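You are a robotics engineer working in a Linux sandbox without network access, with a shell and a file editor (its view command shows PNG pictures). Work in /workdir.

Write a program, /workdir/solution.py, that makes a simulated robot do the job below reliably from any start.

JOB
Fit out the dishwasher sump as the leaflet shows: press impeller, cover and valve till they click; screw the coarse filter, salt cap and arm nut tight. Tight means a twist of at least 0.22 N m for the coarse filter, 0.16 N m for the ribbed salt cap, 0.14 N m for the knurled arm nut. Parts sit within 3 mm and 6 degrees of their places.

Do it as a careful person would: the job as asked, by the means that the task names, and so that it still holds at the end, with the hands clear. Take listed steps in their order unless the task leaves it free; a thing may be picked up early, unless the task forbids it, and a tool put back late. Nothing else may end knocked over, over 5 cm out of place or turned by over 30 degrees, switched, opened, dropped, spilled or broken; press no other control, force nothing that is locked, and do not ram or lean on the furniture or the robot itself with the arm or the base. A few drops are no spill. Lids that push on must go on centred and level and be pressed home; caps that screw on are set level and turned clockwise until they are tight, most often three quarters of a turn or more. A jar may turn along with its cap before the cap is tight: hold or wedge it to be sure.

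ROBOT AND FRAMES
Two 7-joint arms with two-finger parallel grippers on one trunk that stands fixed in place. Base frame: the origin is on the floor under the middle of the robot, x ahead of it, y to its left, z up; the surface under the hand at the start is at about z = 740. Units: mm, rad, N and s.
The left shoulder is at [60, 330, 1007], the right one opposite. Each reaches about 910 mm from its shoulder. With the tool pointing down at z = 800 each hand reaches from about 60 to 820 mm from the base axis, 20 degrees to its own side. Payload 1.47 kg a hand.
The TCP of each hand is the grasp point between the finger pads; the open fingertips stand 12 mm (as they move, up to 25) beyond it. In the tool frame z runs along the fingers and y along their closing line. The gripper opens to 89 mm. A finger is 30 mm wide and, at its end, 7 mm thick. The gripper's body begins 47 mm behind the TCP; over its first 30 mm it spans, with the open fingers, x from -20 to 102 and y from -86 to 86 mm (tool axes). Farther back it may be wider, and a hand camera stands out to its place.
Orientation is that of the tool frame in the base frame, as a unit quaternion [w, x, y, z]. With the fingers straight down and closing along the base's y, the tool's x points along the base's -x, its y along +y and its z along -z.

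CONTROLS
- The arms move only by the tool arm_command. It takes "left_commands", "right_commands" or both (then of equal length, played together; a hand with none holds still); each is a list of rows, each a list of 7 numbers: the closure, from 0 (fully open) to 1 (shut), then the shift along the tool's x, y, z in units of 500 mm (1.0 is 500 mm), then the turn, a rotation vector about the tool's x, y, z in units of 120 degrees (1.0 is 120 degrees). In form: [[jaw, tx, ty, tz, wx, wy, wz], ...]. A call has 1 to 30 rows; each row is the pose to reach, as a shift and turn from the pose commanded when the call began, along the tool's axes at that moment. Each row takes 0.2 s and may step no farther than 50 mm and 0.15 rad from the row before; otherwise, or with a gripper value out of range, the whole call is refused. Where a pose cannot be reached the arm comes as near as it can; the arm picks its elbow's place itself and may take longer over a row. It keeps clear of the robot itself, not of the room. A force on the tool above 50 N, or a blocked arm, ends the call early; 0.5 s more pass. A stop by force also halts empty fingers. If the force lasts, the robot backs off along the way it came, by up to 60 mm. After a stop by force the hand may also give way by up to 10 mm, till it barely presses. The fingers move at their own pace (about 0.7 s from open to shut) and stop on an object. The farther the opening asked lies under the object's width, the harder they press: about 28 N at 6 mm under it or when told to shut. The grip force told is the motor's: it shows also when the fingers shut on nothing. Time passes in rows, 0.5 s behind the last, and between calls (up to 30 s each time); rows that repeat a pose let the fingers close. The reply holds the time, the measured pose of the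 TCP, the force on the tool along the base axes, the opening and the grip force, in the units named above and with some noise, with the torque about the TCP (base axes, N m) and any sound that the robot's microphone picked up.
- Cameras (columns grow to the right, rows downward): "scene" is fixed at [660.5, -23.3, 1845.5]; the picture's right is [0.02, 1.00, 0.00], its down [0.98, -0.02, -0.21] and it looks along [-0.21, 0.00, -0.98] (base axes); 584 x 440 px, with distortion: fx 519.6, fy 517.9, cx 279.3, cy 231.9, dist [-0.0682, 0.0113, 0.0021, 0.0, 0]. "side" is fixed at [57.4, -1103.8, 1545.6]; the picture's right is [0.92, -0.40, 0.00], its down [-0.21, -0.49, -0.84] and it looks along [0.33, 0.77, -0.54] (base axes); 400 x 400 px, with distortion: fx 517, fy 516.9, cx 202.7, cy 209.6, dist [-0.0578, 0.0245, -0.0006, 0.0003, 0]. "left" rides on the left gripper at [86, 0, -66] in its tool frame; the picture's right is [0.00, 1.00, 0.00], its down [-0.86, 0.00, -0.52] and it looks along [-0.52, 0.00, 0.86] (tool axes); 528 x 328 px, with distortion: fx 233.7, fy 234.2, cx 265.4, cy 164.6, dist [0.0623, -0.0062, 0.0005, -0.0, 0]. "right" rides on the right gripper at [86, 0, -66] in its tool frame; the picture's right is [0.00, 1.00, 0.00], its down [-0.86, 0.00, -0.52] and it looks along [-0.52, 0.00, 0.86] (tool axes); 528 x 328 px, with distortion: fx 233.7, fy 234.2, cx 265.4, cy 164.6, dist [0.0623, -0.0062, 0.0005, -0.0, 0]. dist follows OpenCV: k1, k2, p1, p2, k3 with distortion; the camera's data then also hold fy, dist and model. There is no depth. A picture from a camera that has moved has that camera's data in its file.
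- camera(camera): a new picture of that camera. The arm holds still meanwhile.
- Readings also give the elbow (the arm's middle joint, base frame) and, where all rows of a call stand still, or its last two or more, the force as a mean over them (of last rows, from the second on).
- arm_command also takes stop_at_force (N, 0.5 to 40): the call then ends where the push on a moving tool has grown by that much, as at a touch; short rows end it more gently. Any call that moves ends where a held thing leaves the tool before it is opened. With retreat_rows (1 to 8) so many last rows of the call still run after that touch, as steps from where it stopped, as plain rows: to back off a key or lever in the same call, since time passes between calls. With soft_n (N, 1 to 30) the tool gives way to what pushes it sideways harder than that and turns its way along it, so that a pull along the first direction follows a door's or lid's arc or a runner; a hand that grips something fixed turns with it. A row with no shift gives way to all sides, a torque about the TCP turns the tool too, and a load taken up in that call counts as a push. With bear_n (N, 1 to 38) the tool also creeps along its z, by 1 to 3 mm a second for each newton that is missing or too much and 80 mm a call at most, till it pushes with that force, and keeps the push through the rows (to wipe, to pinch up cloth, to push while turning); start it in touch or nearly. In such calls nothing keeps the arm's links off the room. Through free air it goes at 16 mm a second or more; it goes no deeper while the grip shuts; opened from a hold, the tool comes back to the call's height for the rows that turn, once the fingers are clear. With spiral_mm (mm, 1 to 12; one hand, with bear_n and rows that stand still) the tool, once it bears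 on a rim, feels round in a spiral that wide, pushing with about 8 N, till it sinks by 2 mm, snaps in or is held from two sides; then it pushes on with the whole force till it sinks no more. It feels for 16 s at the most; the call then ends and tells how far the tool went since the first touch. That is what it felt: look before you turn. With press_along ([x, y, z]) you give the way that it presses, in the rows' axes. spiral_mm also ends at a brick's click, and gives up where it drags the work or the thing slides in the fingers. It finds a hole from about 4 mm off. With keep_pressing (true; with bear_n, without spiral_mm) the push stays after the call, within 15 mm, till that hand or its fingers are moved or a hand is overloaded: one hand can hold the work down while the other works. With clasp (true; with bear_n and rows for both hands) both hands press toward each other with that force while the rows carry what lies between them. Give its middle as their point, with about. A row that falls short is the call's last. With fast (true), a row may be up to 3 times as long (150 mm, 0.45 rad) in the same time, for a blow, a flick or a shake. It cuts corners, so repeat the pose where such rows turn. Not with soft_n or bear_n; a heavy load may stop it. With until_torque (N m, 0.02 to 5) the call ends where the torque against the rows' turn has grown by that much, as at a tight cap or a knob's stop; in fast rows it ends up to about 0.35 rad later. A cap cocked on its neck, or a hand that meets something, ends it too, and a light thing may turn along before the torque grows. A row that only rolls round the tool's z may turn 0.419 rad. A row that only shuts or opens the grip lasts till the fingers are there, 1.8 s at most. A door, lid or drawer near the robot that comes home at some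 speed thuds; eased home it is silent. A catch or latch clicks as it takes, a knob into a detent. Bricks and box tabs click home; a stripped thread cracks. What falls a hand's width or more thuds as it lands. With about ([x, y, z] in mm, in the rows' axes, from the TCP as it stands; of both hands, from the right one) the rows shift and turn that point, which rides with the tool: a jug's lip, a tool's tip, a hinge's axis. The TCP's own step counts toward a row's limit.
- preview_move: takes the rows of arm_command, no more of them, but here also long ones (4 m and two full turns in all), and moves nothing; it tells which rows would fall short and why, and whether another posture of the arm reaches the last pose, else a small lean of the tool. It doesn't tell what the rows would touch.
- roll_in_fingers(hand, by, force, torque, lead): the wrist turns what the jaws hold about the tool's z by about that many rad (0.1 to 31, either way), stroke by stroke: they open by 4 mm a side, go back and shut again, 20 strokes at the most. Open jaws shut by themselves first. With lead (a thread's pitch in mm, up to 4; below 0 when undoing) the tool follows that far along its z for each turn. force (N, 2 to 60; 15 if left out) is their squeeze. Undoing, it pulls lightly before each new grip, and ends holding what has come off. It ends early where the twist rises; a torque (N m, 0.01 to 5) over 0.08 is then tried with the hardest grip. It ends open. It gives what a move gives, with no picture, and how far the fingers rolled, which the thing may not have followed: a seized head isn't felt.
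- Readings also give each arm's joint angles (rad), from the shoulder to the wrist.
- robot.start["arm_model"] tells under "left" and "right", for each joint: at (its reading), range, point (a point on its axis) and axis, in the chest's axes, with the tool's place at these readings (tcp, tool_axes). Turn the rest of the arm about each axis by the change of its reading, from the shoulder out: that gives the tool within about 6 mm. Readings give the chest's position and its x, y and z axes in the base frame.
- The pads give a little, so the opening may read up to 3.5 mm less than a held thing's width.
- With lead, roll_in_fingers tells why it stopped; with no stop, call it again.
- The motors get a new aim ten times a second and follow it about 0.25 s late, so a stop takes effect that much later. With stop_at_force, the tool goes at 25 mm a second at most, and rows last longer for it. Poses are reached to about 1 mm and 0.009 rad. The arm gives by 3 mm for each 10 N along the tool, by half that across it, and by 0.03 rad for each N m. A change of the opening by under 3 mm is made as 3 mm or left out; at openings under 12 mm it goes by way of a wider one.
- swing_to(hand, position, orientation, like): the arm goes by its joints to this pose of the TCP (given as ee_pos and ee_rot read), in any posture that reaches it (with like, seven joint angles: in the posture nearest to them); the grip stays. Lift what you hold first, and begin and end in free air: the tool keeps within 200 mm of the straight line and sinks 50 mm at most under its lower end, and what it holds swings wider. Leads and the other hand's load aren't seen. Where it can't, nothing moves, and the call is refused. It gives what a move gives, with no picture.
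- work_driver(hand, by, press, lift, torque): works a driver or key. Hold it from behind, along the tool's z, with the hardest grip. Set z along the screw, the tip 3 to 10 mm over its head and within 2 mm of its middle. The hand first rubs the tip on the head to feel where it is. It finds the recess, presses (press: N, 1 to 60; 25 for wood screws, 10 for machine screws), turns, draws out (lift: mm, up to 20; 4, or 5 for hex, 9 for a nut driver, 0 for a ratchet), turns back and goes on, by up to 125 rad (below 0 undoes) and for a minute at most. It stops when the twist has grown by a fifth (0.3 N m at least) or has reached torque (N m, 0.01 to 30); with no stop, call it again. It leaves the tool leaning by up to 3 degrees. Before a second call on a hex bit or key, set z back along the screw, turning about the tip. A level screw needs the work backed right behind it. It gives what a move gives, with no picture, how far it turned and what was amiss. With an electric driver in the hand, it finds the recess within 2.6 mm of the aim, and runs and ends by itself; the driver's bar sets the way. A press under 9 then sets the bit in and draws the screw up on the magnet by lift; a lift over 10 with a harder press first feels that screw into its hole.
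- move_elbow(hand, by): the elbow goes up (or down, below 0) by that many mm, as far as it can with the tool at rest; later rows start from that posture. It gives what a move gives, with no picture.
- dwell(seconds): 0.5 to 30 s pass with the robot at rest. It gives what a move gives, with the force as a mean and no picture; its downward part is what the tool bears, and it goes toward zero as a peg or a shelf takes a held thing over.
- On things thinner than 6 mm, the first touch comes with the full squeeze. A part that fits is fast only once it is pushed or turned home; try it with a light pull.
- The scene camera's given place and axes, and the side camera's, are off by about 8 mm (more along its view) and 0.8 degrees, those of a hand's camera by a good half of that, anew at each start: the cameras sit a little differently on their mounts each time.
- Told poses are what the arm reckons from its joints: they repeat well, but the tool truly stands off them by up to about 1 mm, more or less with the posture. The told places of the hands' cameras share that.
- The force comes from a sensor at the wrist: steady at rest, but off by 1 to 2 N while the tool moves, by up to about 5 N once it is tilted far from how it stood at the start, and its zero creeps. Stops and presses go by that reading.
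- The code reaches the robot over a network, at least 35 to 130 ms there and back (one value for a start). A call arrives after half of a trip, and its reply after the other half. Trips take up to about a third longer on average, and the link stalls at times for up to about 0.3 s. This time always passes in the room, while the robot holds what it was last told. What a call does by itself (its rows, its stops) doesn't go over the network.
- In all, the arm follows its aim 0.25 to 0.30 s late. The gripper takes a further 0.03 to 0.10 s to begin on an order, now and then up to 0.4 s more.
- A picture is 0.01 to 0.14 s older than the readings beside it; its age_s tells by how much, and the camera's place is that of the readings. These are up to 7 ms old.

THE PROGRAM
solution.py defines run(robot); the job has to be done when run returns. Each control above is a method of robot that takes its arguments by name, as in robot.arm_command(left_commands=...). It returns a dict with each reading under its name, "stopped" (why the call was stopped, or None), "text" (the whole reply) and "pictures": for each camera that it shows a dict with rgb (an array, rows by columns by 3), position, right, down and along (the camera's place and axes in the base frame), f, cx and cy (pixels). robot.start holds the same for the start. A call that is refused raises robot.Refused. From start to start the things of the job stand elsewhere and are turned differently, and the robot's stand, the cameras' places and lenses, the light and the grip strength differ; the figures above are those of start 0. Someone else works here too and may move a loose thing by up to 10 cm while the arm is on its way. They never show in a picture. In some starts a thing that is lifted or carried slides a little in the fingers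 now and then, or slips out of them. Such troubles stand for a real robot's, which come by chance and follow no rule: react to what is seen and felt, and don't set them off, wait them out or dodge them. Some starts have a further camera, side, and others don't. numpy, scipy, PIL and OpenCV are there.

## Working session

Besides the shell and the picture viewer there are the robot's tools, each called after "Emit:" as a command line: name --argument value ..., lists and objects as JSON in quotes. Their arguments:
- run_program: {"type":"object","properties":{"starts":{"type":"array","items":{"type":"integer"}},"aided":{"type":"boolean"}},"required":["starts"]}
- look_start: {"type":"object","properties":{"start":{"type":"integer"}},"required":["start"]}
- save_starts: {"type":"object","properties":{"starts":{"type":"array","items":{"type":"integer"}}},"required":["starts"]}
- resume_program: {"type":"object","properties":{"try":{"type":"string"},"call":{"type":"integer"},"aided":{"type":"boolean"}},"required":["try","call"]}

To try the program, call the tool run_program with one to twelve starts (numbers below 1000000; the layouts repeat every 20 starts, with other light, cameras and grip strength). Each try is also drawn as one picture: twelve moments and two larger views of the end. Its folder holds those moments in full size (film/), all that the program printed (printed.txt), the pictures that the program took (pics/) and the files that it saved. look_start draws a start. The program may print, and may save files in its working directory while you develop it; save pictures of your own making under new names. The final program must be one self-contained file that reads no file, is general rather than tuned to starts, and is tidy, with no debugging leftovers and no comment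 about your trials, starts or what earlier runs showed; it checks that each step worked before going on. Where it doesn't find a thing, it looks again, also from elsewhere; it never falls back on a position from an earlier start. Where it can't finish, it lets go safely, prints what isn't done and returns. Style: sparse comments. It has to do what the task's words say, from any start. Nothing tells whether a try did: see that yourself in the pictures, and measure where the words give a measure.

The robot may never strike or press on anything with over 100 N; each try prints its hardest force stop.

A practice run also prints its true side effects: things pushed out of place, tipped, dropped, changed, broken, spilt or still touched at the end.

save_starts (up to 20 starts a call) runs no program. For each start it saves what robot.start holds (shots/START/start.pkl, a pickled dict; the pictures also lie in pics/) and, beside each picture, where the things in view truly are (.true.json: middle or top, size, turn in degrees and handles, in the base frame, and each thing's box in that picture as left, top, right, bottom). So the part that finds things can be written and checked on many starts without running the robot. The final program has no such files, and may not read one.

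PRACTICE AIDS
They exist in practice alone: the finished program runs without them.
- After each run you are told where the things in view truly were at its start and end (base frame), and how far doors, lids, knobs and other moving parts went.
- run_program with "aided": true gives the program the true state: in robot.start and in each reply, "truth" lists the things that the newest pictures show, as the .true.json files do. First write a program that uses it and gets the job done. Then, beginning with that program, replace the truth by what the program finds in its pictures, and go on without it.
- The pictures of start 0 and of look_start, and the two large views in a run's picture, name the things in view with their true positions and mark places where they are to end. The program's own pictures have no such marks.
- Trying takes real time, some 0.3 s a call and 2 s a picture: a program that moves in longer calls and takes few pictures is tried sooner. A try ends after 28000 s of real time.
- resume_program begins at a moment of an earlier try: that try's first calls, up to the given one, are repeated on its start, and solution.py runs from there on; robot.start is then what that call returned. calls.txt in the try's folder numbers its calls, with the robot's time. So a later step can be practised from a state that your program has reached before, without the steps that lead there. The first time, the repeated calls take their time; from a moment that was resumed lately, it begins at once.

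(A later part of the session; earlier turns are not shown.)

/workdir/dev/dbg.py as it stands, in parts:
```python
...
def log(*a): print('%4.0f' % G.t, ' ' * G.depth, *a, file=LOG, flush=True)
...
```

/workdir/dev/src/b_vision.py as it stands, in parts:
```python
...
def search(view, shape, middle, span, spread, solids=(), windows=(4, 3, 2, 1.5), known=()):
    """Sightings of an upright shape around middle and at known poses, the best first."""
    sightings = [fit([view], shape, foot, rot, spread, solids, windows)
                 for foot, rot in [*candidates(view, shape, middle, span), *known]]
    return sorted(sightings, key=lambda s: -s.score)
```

Emit:
run_program --starts '[100,101,102,103,104,105,106,107]' --aided true

```text
start 100: the program ran to its end; ended at 366 s after 184 calls; force stops 0; side effects: none; picture: runs/017_start100/film.png
truly, at the start (base frame, mm): micro filter middle [463.0, 135.0, 785.0], turned -90.0 degrees; flat filter middle [598.0, 180.0, 781.0], turned -90.0 degrees; seal ring middle [453.0, -265.0, 764.0], turned -90.0 degrees; bearing ring middle [538.0, -265.0, 765.0], turned -90.0 degrees; short spray arm middle [538.0, -440.0, 769.0], turned 0.0 degrees; thrust washer middle [538.0, -345.0, 764.0], turned -90.0 degrees; pump impeller middle [628.0, 305.0, 774.0], turned -90.0 degrees; pump cover middle [543.0, 305.0, 773.0], turned -90.0 degrees; check valve middle [463.0, 305.0, 776.0], turned -90.0 degrees; coarse filter middle [463.0, 225.0, 790.0], turned -90.0 degrees; ribbed salt cap middle [453.0, -355.0, 771.0], turned -90.0 degrees; knurled arm nut middle [613.0, -305.0, 771.0], turned -90.0 degrees; sump housing middle [538.0, -76.0, 823.0], turned -90.0 degrees; sump kit board middle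 [538.0, -65.0, 755.0], turned -90.0 degrees
truly, at the end (base frame, mm): micro filter middle [505.0, -1.0, 801.0], turned -77.0 degrees; flat filter middle [505.0, -1.0, 823.0], turned -90.0 degrees; seal ring middle [454.0, -263.0, 764.0], turned -67.0 degrees; bearing ring middle [538.0, -265.0, 765.0], turned -90.0 degrees; short spray arm middle [550.0, -95.0, 853.0], turned 88.0 degrees; thrust washer middle [538.0, -345.0, 764.0], turned -90.0 degrees; pump impeller middle [628.0, 305.0, 774.0], turned -90.0 degrees; pump cover middle [543.0, 305.0, 773.0], turned -90.0 degrees; check valve middle [463.0, 305.0, 776.0], turned -90.0 degrees; coarse filter middle [463.0, 225.0, 790.0], turned -90.0 degrees; ribbed salt cap middle [453.0, -355.0, 771.0], turned -90.0 degrees; knurled arm nut middle [613.0, -305.0, 771.0], turned -90.0 degrees; sump housing middle [538.0, -76.0, 823.0], turned -90.0 degrees; sump kit board middle [538.0, -65.0, 755.0], turned -90.0 degrees; sump leaflet middle [817.0, -27.0, 873.0], turned -92.0 degrees

start 101: the program ran to its end; ended at 430 s after 212 calls; force stops 0; side effects: none; picture: runs/017_start101/film.png
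truly, at the start (base frame, mm): micro filter middle [513.0, 185.0, 785.0], turned -90.0 degrees; flat filter middle [648.0, 230.0, 781.0], turned -90.0 degrees; seal ring middle [503.0, -215.0, 764.0], turned -90.0 degrees; bearing ring middle [588.0, -215.0, 765.0], turned -90.0 degrees; short spray arm middle [588.0, -390.0, 769.0], turned 0.0 degrees; thrust washer middle [588.0, -295.0, 764.0], turned -90.0 degrees; pump impeller middle [678.0, 355.0, 774.0], turned -90.0 degrees; pump cover middle [593.0, 355.0, 773.0], turned -90.0 degrees; check valve middle [513.0, 355.0, 776.0], turned -90.0 degrees; coarse filter middle [513.0, 275.0, 790.0], turned -90.0 degrees; ribbed salt cap middle [503.0, -305.0, 771.0], turned -90.0 degrees; knurled arm nut middle [663.0, -255.0, 771.0], turned -90.0 degrees; sump housing middle [588.0, -26.0, 823.0], turned -90.0 degrees; sump kit board middle [588.0, -15.0, 755.0], turned -90.0 degrees
truly, at the end (base frame, mm): micro filter middle [555.0, 49.0, 801.0], turned -86.0 degrees; flat filter middle [554.0, 49.0, 823.0], turned -90.0 degrees; seal ring middle [542.0, -106.0, 814.0], turned -91.0 degrees; bearing ring middle [588.0, -215.0, 765.0], turned -90.0 degrees; short spray arm middle [589.0, -393.0, 769.0], turned -1.0 degrees; thrust washer middle [588.0, -295.0, 764.0], turned -90.0 degrees; pump impeller middle [678.0, 355.0, 774.0], turned -90.0 degrees; pump cover middle [593.0, 355.0, 773.0], turned -90.0 degrees; check valve middle [513.0, 355.0, 776.0], turned -90.0 degrees; coarse filter middle [513.0, 275.0, 790.0], turned -90.0 degrees; ribbed salt cap middle [503.0, -305.0, 771.0], turned -90.0 degrees; knurled arm nut middle [663.0, -255.0, 771.0], turned -90.0 degrees; sump housing middle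 [588.0, -26.0, 823.0], turned -90.0 degrees; sump kit board middle [588.0, -15.0, 755.0], turned -90.0 degrees
the fingers missed the seal ring.
the fingers missed the seal ring.
the fingers missed the seal ring.

start 102: the program ran to its end; ended at 439 s after 202 calls; force stops 0; side effects: none; picture: runs/017_start102/film.png
truly, at the start (base frame, mm): micro filter middle [563.0, 185.0, 785.0], turned -90.0 degrees; flat filter middle [698.0, 230.0, 781.0], turned -90.0 degrees; seal ring middle [553.0, -215.0, 764.0], turned -90.0 degrees; bearing ring middle [638.0, -215.0, 765.0], turned -90.0 degrees; short spray arm middle [638.0, -390.0, 769.0], turned 0.0 degrees; thrust washer middle [638.0, -295.0, 764.0], turned -90.0 degrees; pump impeller middle [728.0, 355.0, 774.0], turned -90.0 degrees; pump cover middle [643.0, 355.0, 773.0], turned -90.0 degrees; check valve middle [563.0, 355.0, 776.0], turned -90.0 degrees; coarse filter middle [563.0, 275.0, 790.0], turned -90.0 degrees; ribbed salt cap middle [553.0, -305.0, 771.0], turned -90.0 degrees; knurled arm nut middle [713.0, -255.0, 771.0], turned -90.0 degrees; sump housing middle [638.0, -26.0, 823.0], turned -90.0 degrees; sump kit board middle [638.0, -15.0, 755.0], turned -90.0 degrees
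truly, at the end (base frame, mm): micro filter middle [605.0, 49.0, 801.0], turned -108.0 degrees; flat filter middle [605.0, 49.0, 823.0], turned -90.0 degrees; seal ring middle [591.0, -107.0, 814.0], turned -99.0 degrees; bearing ring middle [638.0, -215.0, 765.0], turned -90.0 degrees; short spray arm middle [642.0, -109.0, 825.0], turned -61.0 degrees; thrust washer middle [638.0, -295.0, 764.0], turned -90.0 degrees; pump impeller middle [728.0, 355.0, 774.0], turned -90.0 degrees; pump cover middle [643.0, 355.0, 773.0], turned -90.0 degrees; check valve middle [563.0, 355.0, 776.0], turned -90.0 degrees; coarse filter middle [563.0, 275.0, 790.0], turned -90.0 degrees; ribbed salt cap middle [553.0, -305.0, 771.0], turned -90.0 degrees; knurled arm nut middle [713.0, -255.0, 771.0], turned -90.0 degrees; sump housing middle [638.0, -26.0, 823.0], turned -90.0 degrees; sump kit board middle [638.0, -15.0, 755.0], turned -90.0 degrees; sump leaflet middle [1002.0, -55.0, 873.0], turned -79.0 degrees
the fingers missed the seal ring.
the right hand met something.
the right hand met something.
the right hand met something.

start 103: the program ran to its end; ended at 533 s after 234 calls; force stops 0; side effects: none; picture: runs/017_start103/film.png
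truly, at the start (base frame, mm): micro filter middle [563.0, 135.0, 785.0], turned -90.0 degrees; flat filter middle [698.0, 180.0, 781.0], turned -90.0 degrees; seal ring middle [553.0, -265.0, 764.0], turned -90.0 degrees; bearing ring middle [638.0, -265.0, 765.0], turned -90.0 degrees; short spray arm middle [638.0, -440.0, 769.0], turned 0.0 degrees; thrust washer middle [638.0, -345.0, 764.0], turned -90.0 degrees; pump impeller middle [728.0, 305.0, 774.0], turned -90.0 degrees; pump cover middle [643.0, 305.0, 773.0], turned -90.0 degrees; check valve middle [563.0, 305.0, 776.0], turned -90.0 degrees; coarse filter middle [563.0, 225.0, 790.0], turned -90.0 degrees; ribbed salt cap middle [553.0, -355.0, 771.0], turned -90.0 degrees; knurled arm nut middle [713.0, -305.0, 771.0], turned -90.0 degrees; sump housing middle [638.0, -76.0, 823.0], turned -90.0 degrees; sump kit board middle [638.0, -65.0, 755.0], turned -90.0 degrees
truly, at the end (base frame, mm): micro filter middle [605.0, 0.0, 801.0], turned -72.0 degrees; flat filter middle [698.0, 181.0, 781.0], turned -89.0 degrees; seal ring middle [574.0, -226.0, 764.0], turned -85.0 degrees; bearing ring middle [638.0, -265.0, 765.0], turned -90.0 degrees; short spray arm middle [636.0, -440.0, 769.0], turned 0.0 degrees; thrust washer middle [638.0, -345.0, 764.0], turned -90.0 degrees; pump impeller middle [728.0, 305.0, 774.0], turned -90.0 degrees; pump cover middle [643.0, 305.0, 773.0], turned -90.0 degrees; check valve middle [563.0, 305.0, 776.0], turned -90.0 degrees; coarse filter middle [563.0, 225.0, 790.0], turned -90.0 degrees; ribbed salt cap middle [553.0, -355.0, 771.0], turned -90.0 degrees; knurled arm nut middle [713.0, -305.0, 771.0], turned -90.0 degrees; sump housing middle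 [638.0, -76.0, 823.0], turned -90.0 degrees; sump kit board middle [638.0, -65.0, 755.0], turned -90.0 degrees

start 104: the program ran to its end; ended at 364 s after 174 calls; force stops 0; side effects: none; picture: runs/017_start104/film.png
truly, at the start (base frame, mm): micro filter middle [563.0, 85.0, 785.0], turned -90.0 degrees; flat filter middle [698.0, 130.0, 781.0], turned -90.0 degrees; seal ring middle [553.0, -315.0, 764.0], turned -90.0 degrees; bearing ring middle [638.0, -315.0, 765.0], turned -90.0 degrees; short spray arm middle [638.0, -490.0, 769.0], turned 0.0 degrees; thrust washer middle [638.0, -395.0, 764.0], turned -90.0 degrees; pump impeller middle [728.0, 255.0, 774.0], turned -90.0 degrees; pump cover middle [643.0, 255.0, 773.0], turned -90.0 degrees; check valve middle [563.0, 255.0, 776.0], turned -90.0 degrees; coarse filter middle [563.0, 175.0, 790.0], turned -90.0 degrees; ribbed salt cap middle [553.0, -405.0, 771.0], turned -90.0 degrees; knurled arm nut middle [713.0, -355.0, 771.0], turned -90.0 degrees; sump housing middle [638.0, -126.0, 823.0], turned -90.0 degrees; sump kit board middle [638.0, -115.0, 755.0], turned -90.0 degrees
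truly, at the end (base frame, mm): micro filter middle [606.0, -50.0, 801.0], turned -81.0 degrees; flat filter middle [605.0, -50.0, 823.0], turned -90.0 degrees; seal ring middle [593.0, -207.0, 814.0], turned -92.0 degrees; bearing ring middle [638.0, -315.0, 766.0], turned -90.0 degrees; short spray arm middle [673.0, -304.0, 775.0], turned 38.0 degrees; thrust washer middle [638.0, -395.0, 764.0], turned -90.0 degrees; pump impeller middle [728.0, 255.0, 774.0], turned -90.0 degrees; pump cover middle [643.0, 255.0, 773.0], turned -90.0 degrees; check valve middle [563.0, 255.0, 776.0], turned -90.0 degrees; coarse filter middle [563.0, 175.0, 790.0], turned -90.0 degrees; ribbed salt cap middle [552.0, -407.0, 771.0], turned -90.0 degrees; knurled arm nut middle [713.0, -355.0, 771.0], turned -90.0 degrees; sump housing middle [638.0, -126.0, 823.0], turned -90.0 degrees; sump kit board middle [638.0, -115.0, 755.0], turned -90.0 degrees; sump leaflet middle [916.0, -35.0, 873.0], turned -92.0 degrees

start 105: the program ran to its end; ended at 523 s after 241 calls; force stops 0; side effects: none; picture: runs/017_start105/film.png
truly, at the start (base frame, mm): micro filter middle [463.0, 85.0, 785.0], turned -90.0 degrees; flat filter middle [598.0, 130.0, 781.0], turned -90.0 degrees; seal ring middle [453.0, -315.0, 764.0], turned -90.0 degrees; bearing ring middle [538.0, -315.0, 765.0], turned -90.0 degrees; short spray arm middle [538.0, -490.0, 769.0], turned 0.0 degrees; thrust washer middle [538.0, -395.0, 764.0], turned -90.0 degrees; pump impeller middle [628.0, 255.0, 774.0], turned -90.0 degrees; pump cover middle [543.0, 255.0, 773.0], turned -90.0 degrees; check valve middle [463.0, 255.0, 776.0], turned -90.0 degrees; coarse filter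 middle [463.0, 175.0, 790.0], turned -90.0 degrees; ribbed salt cap middle [453.0, -405.0, 771.0], turned -90.0 degrees; knurled arm nut middle [613.0, -355.0, 771.0], turned -90.0 degrees; sump housing middle [538.0, -126.0, 823.0], turned -90.0 degrees; sump kit board middle [538.0, -115.0, 755.0], turned -90.0 degrees
truly, at the end (base frame, mm): micro filter middle [506.0, -51.0, 801.0], turned -85.0 degrees; flat filter middle [506.0, -50.0, 823.0], turned -90.0 degrees; seal ring middle [493.0, -207.0, 825.0], turned -90.0 degrees; bearing ring middle [538.0, -315.0, 765.0], turned -90.0 degrees; short spray arm middle [504.0, -362.0, 772.0], turned -52.0 degrees; thrust washer middle [534.0, -399.0, 764.0], turned -96.0 degrees; pump impeller middle [628.0, 255.0, 774.0], turned -90.0 degrees; pump cover middle [543.0, 255.0, 773.0], turned -90.0 degrees; check valve middle [463.0, 255.0, 776.0], turned -90.0 degrees; coarse filter middle [463.0, 175.0, 790.0], turned -90.0 degrees; ribbed salt cap middle [453.0, -405.0, 771.0], turned -90.0 degrees; knurled arm nut middle [613.0, -355.0, 771.0], turned -90.0 degrees; sump housing middle [538.0, -126.0, 823.0], turned -90.0 degrees; sump kit board middle [538.0, -115.0, 755.0], turned -90.0 degrees; sump leaflet middle [864.0, -22.0, 873.0], turned -75.0 degrees
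the fingers missed the seal ring.
the fingers missed the seal ring.
the right hand did not get to its place.

start 106: the program ran to its end; ended at 888 s after 338 calls; force stops 0; side effects: none; picture: runs/017_start106/film.png
truly, at the start (base frame, mm): micro filter middle [463.0, 85.0, 785.0], turned -90.0 degrees; flat filter middle [598.0, 130.0, 781.0], turned -90.0 degrees; seal ring middle [453.0, -315.0, 764.0], turned -90.0 degrees; bearing ring middle [538.0, -315.0, 765.0], turned -90.0 degrees; short spray arm middle [538.0, -490.0, 769.0], turned 0.0 degrees; thrust washer middle [538.0, -395.0, 764.0], turned -90.0 degrees; pump impeller middle [628.0, 255.0, 774.0], turned -90.0 degrees; pump cover middle [543.0, 255.0, 773.0], turned -90.0 degrees; check valve middle [463.0, 255.0, 776.0], turned -90.0 degrees; coarse filter middle [463.0, 175.0, 790.0], turned -90.0 degrees; ribbed salt cap middle [453.0, -405.0, 771.0], turned -90.0 degrees; knurled arm nut middle [613.0, -355.0, 771.0], turned -90.0 degrees; sump housing middle [538.0, -126.0, 823.0], turned -90.0 degrees; sump kit board middle [538.0, -115.0, 755.0], turned -90.0 degrees
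truly, at the end (base frame, mm): micro filter middle [505.0, -50.0, 801.0], turned -84.0 degrees; flat filter middle [505.0, -50.0, 823.0], turned -90.0 degrees; seal ring middle [479.0, -260.0, 787.0], turned -58.0 degrees; bearing ring middle [541.0, -329.0, 765.0], turned -72.0 degrees; short spray arm middle [538.0, -489.0, 769.0], turned -1.0 degrees; thrust washer middle [538.0, -395.0, 764.0], turned -90.0 degrees; pump impeller middle [628.0, 255.0, 774.0], turned -90.0 degrees; pump cover middle [543.0, 255.0, 773.0], turned -90.0 degrees; check valve middle [463.0, 255.0, 776.0], turned -90.0 degrees; coarse filter middle [463.0, 175.0, 790.0], turned -90.0 degrees; ribbed salt cap middle [453.0, -405.0, 771.0], turned -90.0 degrees; knurled arm nut middle [613.0, -355.0, 771.0], turned -90.0 degrees; sump housing middle [538.0, -126.0, 823.0], turned -90.0 degrees; sump kit board middle [538.0, -115.0, 755.0], turned -90.0 degrees
the seal ring is not to be seen.
the seal ring is not to be seen.
the seal ring is not to be seen.

start 107: the program ran to its end; ended at 383 s after 187 calls; force stops 0; side effects: none; picture: runs/017_start107/film.png
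truly, at the start (base frame, mm): micro filter middle [513.0, 185.0, 785.0], turned -90.0 degrees; flat filter middle [648.0, 230.0, 781.0], turned -90.0 degrees; seal ring middle [503.0, -215.0, 764.0], turned -90.0 degrees; bearing ring middle [588.0, -215.0, 765.0], turned -90.0 degrees; short spray arm middle [588.0, -390.0, 769.0], turned 0.0 degrees; thrust washer middle [588.0, -295.0, 764.0], turned -90.0 degrees; pump impeller middle [678.0, 355.0, 774.0], turned -90.0 degrees; pump cover middle [593.0, 355.0, 773.0], turned -90.0 degrees; check valve middle [513.0, 355.0, 776.0], turned -90.0 degrees; coarse filter middle [513.0, 275.0, 790.0], turned -90.0 degrees; ribbed salt cap middle [503.0, -305.0, 771.0], turned -90.0 degrees; knurled arm nut middle [663.0, -255.0, 771.0], turned -90.0 degrees; sump housing middle [588.0, -26.0, 823.0], turned -90.0 degrees; sump kit board middle [588.0, -15.0, 755.0], turned -90.0 degrees
truly, at the end (base frame, mm): micro filter middle [554.0, 49.0, 801.0], turned -87.0 degrees; flat filter middle [554.0, 49.0, 823.0], turned -90.0 degrees; seal ring middle [526.0, -177.0, 764.0], turned -90.0 degrees; bearing ring middle [588.0, -214.0, 765.0], turned -92.0 degrees; short spray arm middle [590.0, -324.0, 769.0], turned 17.0 degrees; thrust washer middle [576.0, -240.0, 764.0], turned -95.0 degrees; pump impeller middle [678.0, 355.0, 774.0], turned -90.0 degrees; pump cover middle [593.0, 355.0, 773.0], turned -90.0 degrees; check valve middle [513.0, 355.0, 776.0], turned -90.0 degrees; coarse filter middle [513.0, 275.0, 790.0], turned -90.0 degrees; ribbed salt cap middle [503.0, -305.0, 771.0], turned -90.0 degrees; knurled arm nut middle [663.0, -255.0, 771.0], turned -90.0 degrees; sump housing middle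 [588.0, -26.0, 823.0], turned -90.0 degrees; sump kit board middle [588.0, -15.0, 755.0], turned -90.0 degrees
```

```bash
cd /workdir/runs; for s in 100 101 102 103 104 105 106 107; do echo "== $s"; grep -h "TRIAL\|TROUBLE\|RECOVERED" 017_start$s/log.txt | sed 's/  */ /g; s/\[ /[/g; s/ \]/]/g' | cut -c1-170; done
```

```text
== 100
 119 TRIAL 0 F 4 [0. 0.8] yaw 0.0 skew -0.1 -> [-0.3] F [-2. 1.2 5.5]
 151 TRIAL 1 F 8 [-1. -0.8] yaw 0.3 skew -0.2 -> [8.7 7.9 7.7 7.6 7.7] F [-1.6 1.5 7.2]
 172 TRIAL 2 F 4 [-1.4 -1.] yaw -0.5 skew -0.2 -> [8.6 8.2 -0.3] F [-1.1 2. 2.7]
 187 TRIAL 3 F 8 [-1.5 1.] yaw -1.1 skew -0.4 -> [7. -1.2] F [-0.7 0.7 8.7]
 214 TRIAL 4 F 4 [0.6 -1.2] yaw -0.7 skew 0.9 -> [10.4 10.2 7.5 -1.] F [-0.3 2.1 -0.7]
 245 TRIAL 5 F 8 [1.3 0.8] yaw -0.1 skew 0.8 -> [9.9 7.3 7.3 7.3 7.4] F [-0.1 -0.6 7.1]
 276 TROUBLE the right hand was stopped on its way
 319 RECOVERED seal True
 366 RECOVERED short True
== 101
 124 TRIAL 0 F 4 [-0.5 -0.] yaw 0.2 skew 0.2 -> [2. -0.2] F [-0.9 0.6 4.6]
 156 TRIAL 1 F 8 [-0.9 -1.2] yaw 0.3 skew -0.2 -> [8.9 7.9 8.1 7.8 8.] F [-1.6 1.4 7.8]
 173 TRIAL 2 F 4 [1. 0.3] yaw 0.2 skew -0.3 -> [11.6 -0.5] F [-1. -0.9 3.3]
 188 TRIAL 3 F 8 [-1.7 0.3] yaw -0.2 skew -0.2 -> [11. -1.7] F [0.6 -0.2 7.]
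 217 TRIAL 4 F 4 [-0.4 -0.8] yaw 0.2 skew 0.0 -> [10.2 10.2 10. -1.7] F [-0.8 0.9 4.8]
 249 TRIAL 5 F 8 [0.2 0.3] yaw -0.4 skew -0.1 -> [10.5 10.2 10. 10. 9.9] F [0. -0.6 7.1]
 394 RECOVERED seal False
 408 TROUBLE the right hand was stopped as it rose
 430 RECOVERED short True
== 102
 117 TRIAL 0 F 4 [-0.2 0.4] yaw -0.2 skew -0.1 -> [0.2] F [-1.1 0.7 5.3]
 141 TRIAL 1 F 8 [-2.1 -0.8] yaw -0.1 skew -0.1 -> [11.7 2.5 -1.4] F [3.4 0.3 5.7]
 170 TRIAL 2 F 4 [-2.1 0.9] yaw 0.2 skew -0.1 -> [7.2 7.3 2.6 -1.2] F [1.4 -0.7 4.5]
 185 TRIAL 3 F 8 [-2.1 0.6] yaw 0.6 skew -0.3 -> [2.8 -1.3] F [-1.8 0.7 8.9]
 217 TRIAL 4 F 4 [0.2 -0.1] yaw -0.3 skew -0.3 -> [10.5 10.7 10.6 10.6 10.4] F [-0.3 -0.1 3.9]
 244 TRIAL 5 F 8 [-2.2 0.6] yaw 0.2 skew -0.5 -> [10.5 9.9 2.5 -1.4] F [0.5 0.5 8.1]
 320 RECOVERED seal True
 439 RECOVERED short False
== 103
 125 TRIAL 0 F 4 [-0.1 0.4] yaw 0.1 skew 0.4 -> [-0.1] F [-0.4 0.6 3.7]
 141 TRIAL 1 F 8 [-1.3 -0.5] yaw -0.5 skew 0.7 -> [1.9 -1.6] F [1.2 0. 6.8]
 177 TRIAL 2 F 4 [0.2 1.1] yaw -0.5 skew 1.4 -> [9.6 9.7 9.8 9.8 9.8] F [1.1 0.2 3.8]
 210 TRIAL 3 F 8 [0.8 0.6] yaw 0.7 skew 0.5 -> [10.3 9.8 10.1 9.8 9.9] F [0.5 0.8 8.8]
 244 TRIAL 4 F 4 [-2.2 0.3] yaw 0.1 skew -0.2 -> [13.7 13.8 14. 13.9 14.] F [0.6 0.5 3.6]
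 276 TRIAL 5 F 8 [-1.2 1.5] yaw -0.0 skew 0.9 -> [10.7 10.7 10.6 2. 1.9] F [1.3 -1. 5.9]
 380 TROUBLE the flat filter does not go in
 434 RECOVERED seal True
 533 RECOVERED short True
== 104
 128 TRIAL 0 F 4 [-0.4 0.1] yaw 0.1 skew 0.4 -> [2.1 -0.4] F [0.9 -1.3 2.7]
 143 TRIAL 1 F 8 [-2. 0.6] yaw 0.2 skew 0.5 -> [11.2 -1.6] F [0.3 -0.3 9.2]
 175 TRIAL 2 F 4 [-1.2 -1.3] yaw 0.4 skew 0.4 -> [10. 9.8 10. 2. -1.6] F [1.2 0.2 2.8]
 208 TRIAL 3 F 8 [-1.2 1.8] yaw 0.4 skew 0.4 -> [10.2 9.2 8.9 9. 9.] F [-0.2 -0.4 7.8]
 228 TRIAL 4 F 4 [0.8 -0.9] yaw -0.7 skew 0.3 -> [10.3 2.2 -1.6] F [0.1 0.7 3.6]
 262 TRIAL 5 F 8 [0.3 2.] yaw 0.1 skew 0.4 -> [9.8 9.1 8.8 9. 9.1] F [-0.2 -0.2 7.6]
 298 RECOVERED seal True
 364 RECOVERED short True
== 105
 130 TRIAL 0 F 4 [-0.4 0.4] yaw -0.3 skew -0.2 -> [3.6 -0.1] F [-1.3 -0.3 3.8]
 164 TRIAL 1 F 8 [0.7 -0.1] yaw 0.5 skew 0.2 -> [11.7 10.8 10.1 9.6 8.9] F [-0.4 -0.4 7.3]
 194 TRIAL 2 F 4 [0.2 1.2] yaw -0.2 skew 0.5 -> [5.8 5.5 5.5 -3.4] F [-1.4 -1.9 3.2]
 204 TRIAL 3 F 8 [0.8 -0.1] yaw 0.2 skew 1.1 -> [0.3] F [-1.9 1. 4.2]
 215 TRIAL 4 F 4 [0.1 -0.7] yaw 0.1 skew 0.4 -> [0.2] F [-1.7 0.3 5.3]
 249 TRIAL 5 F 8 [1.4 1.4] yaw 0.5 skew 0.5 -> [11.7 11.2 10.3 9.2 9.5] F [-0.5 -0.8 8.]
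 436 RECOVERED seal False
 523 RECOVERED short True
== 106
 114 TRIAL 0 F 4 [-0.3 0.2] yaw -0.2 skew -0.2 -> [-0.2] F [0.2 -0.2 4.3]
 150 TRIAL 1 F 8 [-1.7 -1.4] yaw -0.2 skew -0.1 -> [11.3 7.7 7.5 7.3 7.3] F [-0.1 0.2 7.3]
 167 TRIAL 2 F 4 [0.6 0.2] yaw -0.9 skew -0.2 -> [11.5 -0.7] F [-2.9 0.4 4.8]
 200 TRIAL 3 F 8 [-0.6 0.2] yaw 0.7 skew -0.0 -> [8.6 7.8 7.8 7.6 7.6] F [-1.5 1.3 7.9]
 228 TRIAL 4 F 4 [0.1 1.9] yaw 0.2 skew 0.1 -> [11. 11.1 8.3 -1.2] F [-2. -1. 4.8]
 262 TRIAL 5 F 8 [1.3 1.] yaw 0.2 skew -0.1 -> [11. 10.3 10.2 10.1 10.] F [-0.4 -0.3 7.7]
 749 RECOVERED seal False
 888 RECOVERED short True
== 107
 130 TRIAL 0 F 4 [-0.5 0.4] yaw 0.1 skew 0.1 -> [11.5 -0.4] F [1.3 -0.4 2.9]
 161 TRIAL 1 F 8 [1. -0.8] yaw 0.2 skew 0.2 -> [11.3 10.9 10.4 10.1 10.] F [-0.8 -0.8 7.5]
 170 TRIAL 2 F 4 [0.2 0.6] yaw -0.1 skew -0.3 -> [-0.4] F [-1.8 0.4 4.2]
 185 TRIAL 3 F 8 [-0.6 -0.4] yaw 0.5 skew -0.4 -> [11.2 -1.7] F [0.4 0.8 6.6]
 212 TRIAL 4 F 4 [-0.8 -0.5] yaw -0.2 skew -0.1 -> [2.1 2.4 2.1 -1.7] F [2.4 -0.3 3.4]
 230 TRIAL 5 F 8 [-1.1 0.9] yaw -0.7 skew 0.0 -> [2.1 -1.7] F [1.6 -0.2 6.1]
 296 RECOVERED seal True
 382 RECOVERED short True
```

```bash
cd /workdir/runs; python3 - <<'EOF'
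import glob,re
for d in sorted(glob.glob('016_start*')):
    cur=None
    for l in open(d+'/log.txt'):
        if 'TRIAL' in l: cur=[]; head=re.sub(r'\s+',' ',l.split('TRIAL')[1]).strip()[:28]
        elif 'EASE' in l and cur is not None:
            m=re.search(r'from \[(.*?)\] to \[(.*?)\]',l); a=[float(x) for x in m.group(1).split()]; b=[float(x) for x in m.group(2).split()]
            cur.append('(%.1f,%.1f)%.1f'%(b[0],b[1],b[2]))
        elif 'RESULT' in l: print(d[-2:],' '.join(cur)); cur=None
EOF
sed 's/  */ /g; s/\[ /[/g; s/ \]/]/g' 017_start103/log.txt | awk '/TRIAL 5/{f=1} f' | grep -v "fit seen" | head -40 | cut -c1-170
```

```text
80 (1.1,-1.2)9.4 (2.2,-1.5)11.9 (1.3,-1.6)9.3 (0.0,-1.3)9.0 (0.3,-0.6)8.9 (0.1,-0.1)-0.2
80 (1.8,-1.5)12.2 (0.8,-1.7)9.1 (1.4,-0.6)7.9 (0.5,-0.2)-0.2
80 (-0.3,-0.6)11.5 (1.0,0.1)-0.2
80 (0.8,0.2)-0.2
80 (1.4,-1.3)3.9 (1.9,-0.3)3.5 (0.8,-0.5)-0.1
81 (1.9,-1.4)12.0 (1.5,-0.7)4.1 (0.1,-1.1)2.0 (0.6,-1.3)2.0 (0.8,-1.7)2.3 (0.8,-2.0)2.1
81 (1.6,1.5)11.9 (0.3,1.1)8.0 (-0.5,0.0)-0.3
81 (-0.7,0.2)3.7 (0.2,0.7)3.9 (-0.5,1.7)3.7 (-1.5,1.2)3.7 (-0.4,1.8)3.4 (0.2,1.3)3.7
81 (-0.2,0.4)1.7 (-1.0,-0.7)-0.4
81 (0.3,0.2)9.9 (-0.4,-0.4)3.2 (0.7,-1.8)1.5 (0.9,-2.2)2.5 (0.3,-2.6)1.5 (2.0,-1.3)3.5
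82 (0.6,-1.0)9.3 (1.1,-1.1)12.0 (1.0,-0.5)7.4 (1.6,-0.8)7.7 (-0.1,0.2)-0.2
82 (1.2,1.0)4.0 (1.1,0.4)3.8 (-0.7,0.6)1.7 (0.1,0.3)-0.2
82 (2.1,-0.3)11.7 (1.4,-0.5)3.3 (0.0,0.2)-0.5
82 (-0.8,-0.8)9.9 (-1.4,0.3)3.1 (1.7,-0.4)2.9 (-0.4,-0.5)-0.5
82 (-0.2,-1.9)11.4 (-0.8,-2.8)10.0 (-0.8,-1.9)9.8 (-1.4,-1.5)9.8 (-1.0,-0.2)-0.8
83 (1.4,0.6)10.2 (1.6,-0.4)10.3 (1.3,-1.3)11.8 (1.2,-0.9)2.1 (0.1,-2.3)1.8 (1.4,-2.1)2.0
83 (2.1,0.8)11.5 (2.1,0.9)10.5 (1.3,-0.1)0.0
83 (1.9,-0.4)-0.2
83 (-0.7,0.7)11.7 (0.4,0.4)11.7 (1.8,0.5)11.6 (1.8,-0.1)10.5 (1.4,0.3)10.9 (1.1,-0.8)3.6
83 (1.6,-0.3)3.9 (3.3,0.2)3.4 (1.8,0.7)1.8 (1.6,-0.2)-0.3
84 (-0.3,-0.9)9.9 (-0.4,0.6)3.9 (-1.2,0.0)3.5 (0.8,0.7)3.5 (-0.0,1.3)3.7 (-0.9,1.3)3.8
84 (0.6,-1.7)11.8 (-0.3,-1.1)11.8 (-1.6,0.2)3.6 (-1.5,0.0)3.4 (-0.5,-0.4)3.5 (1.1,-0.2)3.6
84 (0.3,0.4)3.4 (-1.0,1.1)3.6 (-0.9,1.0)1.4
84 (0.9,-0.0)11.3 (0.7,-0.3)11.5 (-0.6,0.2)-0.4
84 (1.9,1.5)11.3 (0.9,0.8)11.5 (-0.1,1.2)3.0 (-1.0,1.2)3.3 (-0.2,2.6)1.2
85 (0.7,-1.5)7.4 (1.7,-2.8)9.2 (2.2,-3.2)8.9 (1.7,-1.9)11.8 (3.2,-2.4)12.0 (2.3,-2.9)11.8
85 (0.1,-1.8)8.9 (-0.8,-0.4)8.8 (-0.9,0.7)1.9 (-1.7,0.2)-0.2
85 (-1.2,-1.2)7.1 (-0.2,-1.5)8.1 (-0.7,-1.3)1.7 (-1.3,-0.2)1.8 (-1.1,-0.7)1.7 (-1.1,0.2)1.7
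85 (0.6,-0.7)11.4 (-0.2,0.1)8.6 (0.6,-0.6)11.8 (-1.0,-0.7)1.7 (-0.4,-0.9)1.6 (-0.1,-1.6)1.5
85 (-0.7,-2.0)3.5 (-1.0,-1.5)1.4
88 (0.6,-0.5)11.7 (0.4,0.5)-0.1
88 (1.9,0.4)-0.1
88 (0.1,1.3)11.9 (-0.3,1.0)1.8 (-2.4,1.0)3.8 (0.6,1.0)1.9 (0.9,0.6)1.9 (0.6,0.2)-0.4
88 (1.3,-0.7)11.4 (0.4,-1.2)9.4 (1.5,-0.9)9.4 (1.1,0.2)7.0 (1.1,-0.6)3.6 (-0.2,-0.5)3.4
88 (3.0,-1.2)11.3 (0.9,0.5)3.7 (2.8,-0.2)3.2 (1.2,0.4)3.3 (3.1,-0.1)3.5 (1.0,0.1)-0.4
89 (-1.3,-1.3)11.8 (-0.4,-0.4)11.8 (0.4,-1.4)11.6 (0.5,-0.1)0.1
89 (2.1,-0.6)3.8 (0.4,-0.3)2.0 (0.6,0.3)-0.1
89 (0.9,0.5)-0.3
89 (0.7,0.4)-0.4
89 (2.1,-0.4)11.4 (1.0,0.1)-0.5
 276 TRIAL 5 F 8 [-1.2 1.5] yaw -0.0 skew 0.9 -> [10.7 10.7 10.6 2. 1.9] F [1.3 -1. 5.9]
 282 look 019_flat_filter TRUE [-34. 64.7 32.] 1.0 tilt 0
 282 < follow_housing -> True deck [638.8 -65.7 812.] 0.3 true [638. -65.] 0.0
 282 < line_up l [-33.8 63.6 55.2] yaw -1.57 F [0.8 0.7 -0.5] Tz 0.00 w 66.8/28 -> 0.01 hold [-0.5 -0.5 20.6]
 287 < lower l [-33.8 63.3 22.6] yaw -1.58 F [-0.5 0.4 3.8] Tz 0.01 w 66.8/28 832.62 5 -> 
 293 < wiggle l [-33.7 63.3 22.6] yaw -1.57 F [0.8 0. 4.7] Tz -0.06 w 66.8/28 1.20 5 -> 
 299 < wiggle l [-33.6 63.2 22.6] yaw -1.58 F [1.5 0.8 4.6] Tz -0.03 w 66.8/28 1.80 5 -> 
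 304 < wiggle l [-33.5 63.4 22.6] yaw -1.58 F [1.9 0.3 3.7] Tz 0.06 w 66.8/28 2.40 5 -> 
 310 < wiggle l [-33.8 63.6 22.6] yaw -1.58 F [0.6 0.6 4.6] Tz -0.06 w 66.8/28 2.40 5 -> 
 315 look 020_flat_filter TRUE [-32.8 64.7 32.] 0.0 tilt 0
 315 < follow_housing -> True deck [639. -65.7 812.] 0.4 true [638. -65.] 0.0
 315 < line_up l [-33.4 63.2 54.9] yaw -1.58 F [0.8 0.6 -0.6] Tz 0.02 w 66.8/28 -> -0.00 hold [-0.5 -0.6 20.6]
 321 < lower l [-33.9 63.2 26.5] yaw -1.56 F [0.6 -0.1 4.2] Tz 0.01 w 66.8/29 832.62 5 -> 
 326 < wiggle l [-33.8 62.7 22.6] yaw -1.57 F [1. 0.3 4.4] Tz -0.21 w 66.8/28 1.20 5 -> 
 332 < wiggle l [-33.9 62.9 22.6] yaw -1.57 F [0.4 0.1 4.5] Tz 0.04 w 66.8/28 1.80 5 -> 
 338 < wiggle l [-33.8 63. 22.6] yaw -1.56 F [1.4 -0.3 4.5] Tz -0.01 w 66.8/27 2.40 5 -> 
 344 < wiggle l [-33.8 63.1 22.6] yaw -1.56 F [1.6 -0.1 4.1] Tz 0.07 w 66.8/28 2.40 5 -> 
 349 look 021_flat_filter TRUE [-34. 64.7 31.] 1.0 tilt 0
 349 < follow_housing -> True deck [639.1 -65.5 812.] 0.4 true [638. -65.] 0.0
 349 < line_up l [-34. 62.6 54.2] yaw -1.56 F [0.7 0.5 -0.5] Tz 0.01 w 66.8/27 -> -0.00 hold [-0.5 -0.5 20.6]
 354 < lower l [-34. 62.2 33.9] yaw -1.56 F [0.2 0.3 4.5] Tz 0.01 w 66.8/28 832.62 5 -> 
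 360 < wiggle l [-33.8 61.9 33.9] yaw -1.56 F [0.9 0.2 4.7] Tz 0.02 w 66.8/28 1.20 5 -> 
 366 < wiggle l [-34. 62.9 22.5] yaw -1.56 F [-0.5 0.9 4.9] Tz 0.08 w 66.8/28 1.80 5 -> 
 372 < wiggle l [-34. 62.8 22.5] yaw -1.56 F [0.8 0.4 4.9] Tz 0.04 w 66.8/28 2.40 5 -> 
 378 < wiggle l [-34. 62.9 22.5] yaw -1.56 F [1.1 -0.7 3.6] Tz 0.01 w 66.8/28 2.40 5 -> 
 380 X insert Trouble('the flat filter does not go in')
 380 TROUBLE the flat filter does not go in
 380 > let_go
 381 > set_down l [-33.3 62.6 34.3] yaw -1.56 F [0.7 0.7 -0.5] Tz 0.01 w 66.8/28 [698.8 179.1 770.] 0.00
 388 < lower l [60.2 243.9 -19.4] yaw -1.56 F [1.9 0.6 2.7] Tz 0.01 w 66.8/28 790.62 4 -> 
 390 < release l [59.1 244.5 -20.7] yaw -1.56 F [0.6 0.6 0.1] Tz 0.02 w 76.8/0 -> 
 390 < set_down l [59.1 244.5 -20.7] yaw -1.56 F [0.6 0.6 0.1] Tz 0.02 w 76.8/0 [698.8 179.1 770.] 0.00 -> 
 391 < let_go -> 
 402 look 022_seal_ring TRUE [-86.1 -199.5 -50.] 0.0 tilt 0
 402 < locate r [-87.6 -198.5 22.7] yaw -1.69 F [-0.1 -0.6 1.] Tz 0.01 w 20.0/0 seal ring@[-86.7 -199.1 -50.] 0 -> 
 407 < grip r [-64.8 -202.5 -24.4] yaw -1.70 F [0.1 -0.6 0.9] Tz 0.01 w 10.8/27 seal ring@[-86.7 -199.1 -50.] 0 -1.70 -> 
 407 PLAN 7
 409 DROP
 411 > hunt seal ring@[-86.7 -199.1 -50.] 0 [615. -162.5 878.]
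 415 look 023_seal_ring TRUE [-65.1 -160.5 -50.] 5.0 tilt 0
```

```bash
cd /workdir/runs; c(){ sed 's/  */ /g; s/\[ /[/g; s/ \]/]/g' 017_start$1/log.txt | awk "/$2/{f=1} f" | grep -v "fit seen\|follow_housing\|in_place\|< sits" | head -$3 | cut -c1-200; }; echo 101; c 101 PLAN 26; echo 105; c 105 PLAN 26; echo 102; c 102 PLAN 42
```

```text
101
 278 PLAN 23
 282 DROP
 283 > hunt seal ring@[-85.9 -198.9 -50.] 0 [563.6 -109. 877.3]
 287 look 022_seal_ring TRUE [-44.9 -91.9 0.] -5.0 tilt 20
 293 look 023_seal_ring TRUE [-43.4 -92.2 0.] -5.0 tilt 20
 293 < poses [,] seal ring [563.6 -109. 877.3] -> [seen [-45.3 -92.4 11.9] score 0.85 (0.75 0.85 0.74) tilt 20.8 yaw 96.6, seen [-45.3 -92.4 11.9] score 0.85 (0.75 0.85 0.74) tilt 20.6 yaw 56.0] 
 293 < hunt seal ring@[-45.3 -92.4 11.9] 97 [563.6 -109. 877.3] -> seen [-45.3 -92.4 11.9] score 0.85 (0.75 0.85 0.74) tilt 20.8 yaw 96.6 
 293 > set_right seal ring@[-45.3 -92.4 11.9] 97 seen [-45.3 -92.4 11.9] score 0.85 (0.75 0.85 0.74) tilt 20.8 yaw 96.6
 315 X grip Trouble('the fingers missed the seal ring')
 315 X set_right Trouble('the fingers missed the seal ring')
 315 > let_go
 315 < let_go -> 
 315 > hunt seal ring@[-45.3 -92.4 11.9] 97 [563.6 -109. 877.3]
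 324 look 024_seal_ring TRUE [-43.7 -92.4 1.] -5.0 tilt 20
 330 look 025_seal_ring TRUE [-43.4 -92.3 1.] -5.0 tilt 20
 330 < poses [,] seal ring [563.6 -109. 877.3] -> [seen [-45.3 -92.1 12.3] score 0.82 (0.76 0.82 0.75) tilt 20.8 yaw 0.6, seen [-45.3 -92.2 12.5] score 0.81 (0.76 0.81 0.74) tilt 21.4 yaw 0.8] 
 330 < hunt seal ring@[-45.3 -92.1 12.3] 1 [563.6 -109. 877.3] -> seen [-45.3 -92.1 12.3] score 0.82 (0.76 0.82 0.75) tilt 20.8 yaw 0.6 
 330 > set_right seal ring@[-45.3 -92.1 12.3] 1 seen [-45.3 -92.1 12.3] score 0.82 (0.76 0.82 0.75) tilt 20.8 yaw 0.6
 354 X grip Trouble('the fingers missed the seal ring')
 354 X set_right Trouble('the fingers missed the seal ring')
 354 > let_go
 354 < let_go -> 
 354 > hunt seal ring@[-45.3 -92.1 12.3] 1 [563.6 -109. 877.3]
 361 look 026_seal_ring TRUE [-46.8 -93.1 -4.] -5.0 tilt 24
 367 look 027_seal_ring TRUE [-46.4 -93.1 -4.] -5.0 tilt 24
 367 < poses [,] seal ring [563.6 -109. 877.3] -> [seen [-46.6 -92.5 12.2] score 0.89 (0.66 0.89 0.76) tilt 25.5 yaw -71.5, seen [-46.7 -92.5 12.1] score 0.89 (0.65 0.89 0.76) tilt 25.5 yaw -1.4] 
105
 328 PLAN 17
 332 DROP
 333 > hunt seal ring@[-85.8 -197.9 -50.] 0 [513.9 -207.7 876.2]
 336 look 024_seal_ring TRUE [-45.3 -91.9 -2.] -5.0 tilt 20
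 342 look 025_seal_ring TRUE [-46. -92.4 -2.] -5.0 tilt 20
 342 assign ['short spray arm@[-5.2 -375.3 -51.4] 89'] left []
 342 < poses [,] seal ring [513.9 -207.7 876.2] -> [seen [-46.6 -91.6 11.1] score 0.89 (0.67 0.89 0.90) tilt 22.2 yaw 52.2, seen [-46.6 -91.6 11.1] score 0.89 (0.67 0.89 0.90) tilt 22.1 yaw 53.8] 
 342 < hunt seal ring@[-46.6 -91.6 11.1] 52 [513.9 -207.7 876.2] -> seen [-46.6 -91.6 11.1] score 0.89 (0.67 0.89 0.90) tilt 22.2 yaw 52.2 
 342 > set_right seal ring@[-46.6 -91.6 11.1] 52 seen [-46.6 -91.6 11.1] score 0.89 (0.67 0.89 0.90) tilt 22.2 yaw 52.2
 368 X grip Trouble('the fingers missed the seal ring')
 368 X set_right Trouble('the fingers missed the seal ring')
 368 > let_go
 368 < let_go -> 
 368 > hunt seal ring@[-46.6 -91.6 11.1] 52 [513.9 -207.7 876.2]
 375 look 026_seal_ring TRUE [-47.5 -90.7 -5.] -1.0 tilt 24
 381 look 027_seal_ring TRUE [-47.9 -90.4 -5.] -1.0 tilt 24
 381 < poses [,] seal ring [513.9 -207.7 876.2] -> [seen [-47.6 -90.6 11.8] score 0.80 (0.67 0.80 0.82) tilt 25.4 yaw 3.7, seen [-47.6 -90.6 11.7] score 0.78 (0.65 0.78 0.84) tilt 25.5 yaw -132.5] 
 381 < hunt seal ring@[-47.6 -90.6 11.8] 4 [513.9 -207.7 876.2] -> seen [-47.6 -90.6 11.8] score 0.80 (0.67 0.80 0.82) tilt 25.4 yaw 3.7 
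 381 > set_right seal ring@[-47.6 -90.6 11.8] 4 seen [-47.6 -90.6 11.8] score 0.80 (0.67 0.80 0.82) tilt 25.4 yaw 3.7
 400 X grip Trouble('the fingers missed the seal ring')
 400 X set_right Trouble('the fingers missed the seal ring')
 400 > let_go
 400 < let_go -> 
 400 > hunt seal ring@[-47.6 -90.6 11.8] 4 [513.9 -207.7 876.2]
 407 look 028_seal_ring TRUE [-45.2 -92.5 -2.] 0.0 tilt 19
 413 look 029_seal_ring TRUE [-45.3 -92.2 -2.] 0.0 tilt 19
102
 276 PLAN 23
 280 DROP
 281 > hunt seal ring@[-83.9 -198.8 -50.] 0 [613.1 -109.3 877.1]
 285 look 022_seal_ring TRUE [-46.6 -91.6 2.] -7.0 tilt 18
 291 look 023_seal_ring TRUE [-47.3 -92.3 2.] -7.0 tilt 18
 291 < poses [,] seal ring [613.1 -109.3 877.1] -> [seen [-45.9 -92.2 11.7] score 0.85 (0.67 0.85 0.85) tilt 18.8 yaw -103.9, seen [-46. -92.3 11.7] score 0.85 (0.68 0.85 0.87) tilt 18.7 yaw 1.2] 
 291 < hunt seal ring@[-45.9 -92.2 11.7] -104 [613.1 -109.3 877.1] -> seen [-45.9 -92.2 11.7] score 0.85 (0.67 0.85 0.85) tilt 18.8 yaw -103.9 
 291 > set_right seal ring@[-45.9 -92.2 11.7] -104 seen [-45.9 -92.2 11.7] score 0.85 (0.67 0.85 0.85) tilt 18.8 yaw -103.9
 313 ! r [-33.9 -95.3 45.9] yaw -1.79 F [-0.6 0.3 0.4] Tz -0.01 w 19.6/0 ["stopped in row 2 (right hand): the force on the tool changed by as much as was asked; the commanded pose now lies on the row'
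 315 X grip Trouble('the fingers missed the seal ring')
 315 X set_right Trouble('the fingers missed the seal ring')
 315 > let_go
 315 < let_go -> 
 315 > hunt seal ring@[-45.9 -92.2 11.7] -104 [613.1 -109.3 877.1]
 320 look 024_seal_ring TRUE [-45.3 -92.7 0.] -7.0 tilt 0
 320 < hunt seal ring@[-44.9 -92.1 3.7] 0 [613.1 -109.3 877.1] -> 
 320 RECOVERED seal True
 324 look 025_short_spray_arm TRUE [-0.1 -375.1 -50.] 90.0 tilt 0
 324 < locate r [0.8 -376.4 35.5] yaw 0.01 F [0.2 0.4 0.1] Tz 0.01 w 55.7/0 short spray arm@[0.6 -374.8 -50.] 90 -> 
 331 < grip r [1. -374.6 -23.8] yaw -0.00 F [0.2 0.5 0.2] Tz 0.01 w 42.1/28 short spray arm@[0.6 -374.8 -50.] 90 0.00 -> 
 331 PLAN 18
 333 DROP
 337 > hunt short spray arm@[0.6 -374.8 -50.] 90 [649.6 -45.2 933.6]
 340 look 026_short_spray_arm TRUE [3.9 -94.1 -13.] 29.0 tilt 9
 348 look 027_short_spray_arm TRUE [3.4 -94.1 -13.] 29.0 tilt 9
 348 assign [] left ['knurled arm nut']
 348 < poses [,] short spray arm [649.6 -45.2 933.6] -> [seen [4.6 -93.4 5.5] score 0.92 (0.85 0.93 0.67) tilt 9.8 yaw -152.0, seen [4.6 -93.4 5.6] score 0.91 (0.85 0.92 0.67) tilt 9.8 yaw 28.0] 
 348 < hunt short spray arm@[4.6 -93.4 5.5] -152 [649.6 -45.2 933.6] -> seen [4.6 -93.4 5.5] score 0.92 (0.85 0.93 0.67) tilt 9.8 yaw -152.0 
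 348 > set_right short spray arm@[4.6 -93.4 5.5] -152 seen [4.6 -93.4 5.5] score 0.92 (0.85 0.93 0.67) tilt 9.8 yaw -152.0
 366 ! r [3.6 -100.4 41.8] yaw 2.06 F [0. -0.2 0.7] Tz 0.02 w 56.4/0 ["stopped in row 1 (right hand): the force on the tool changed by as much as was asked; the commanded pose now lies on the row's li
 367 X grip Trouble('the right hand met something')
 367 X set_right Trouble('the right hand met something')
 367 > let_go
 367 < let_go -> 
 367 > hunt short spray arm@[4.6 -93.4 5.5] -152 [649.6 -45.2 933.6]
 375 look 028_short_spray_arm TRUE [3.4 -94.3 -13.] 29.0 tilt 9
 384 look 029_short_spray_arm TRUE [3.8 -94.3 -13.] 29.0 tilt 9
 384 assign [] left ['knurled arm nut']
 384 < poses [,] short spray arm [649.6 -45.2 933.6] -> [seen [4.5 -93.2 5.6] score 0.90 (0.85 0.90 0.69) tilt 9.9 yaw 27.9, seen [4.5 -93.2 5.7] score 0.89 (0.85 0.89 0.69) tilt 10.0 yaw 27.9] 
 384 < hunt short spray arm@[4.5 -93.2 5.6] 28 [649.6 -45.2 933.6] -> seen [4.5 -93.2 5.6] score 0.90 (0.85 0.90 0.69) tilt 9.9 yaw 27.9 
 384 > set_right short spray arm@[4.5 -93.2 5.6] 28 seen [4.5 -93.2 5.6] score 0.90 (0.85 0.90 0.69) tilt 9.9 yaw 27.9
 402 ! r [4. -99.1 41.8] yaw 2.07 F [0. -0.3 0.8] Tz 0.02 w 55.9/0 ["stopped in row 2 (right hand): the force on the tool changed by as much as was asked; the commanded pose now lies on the row's line
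```

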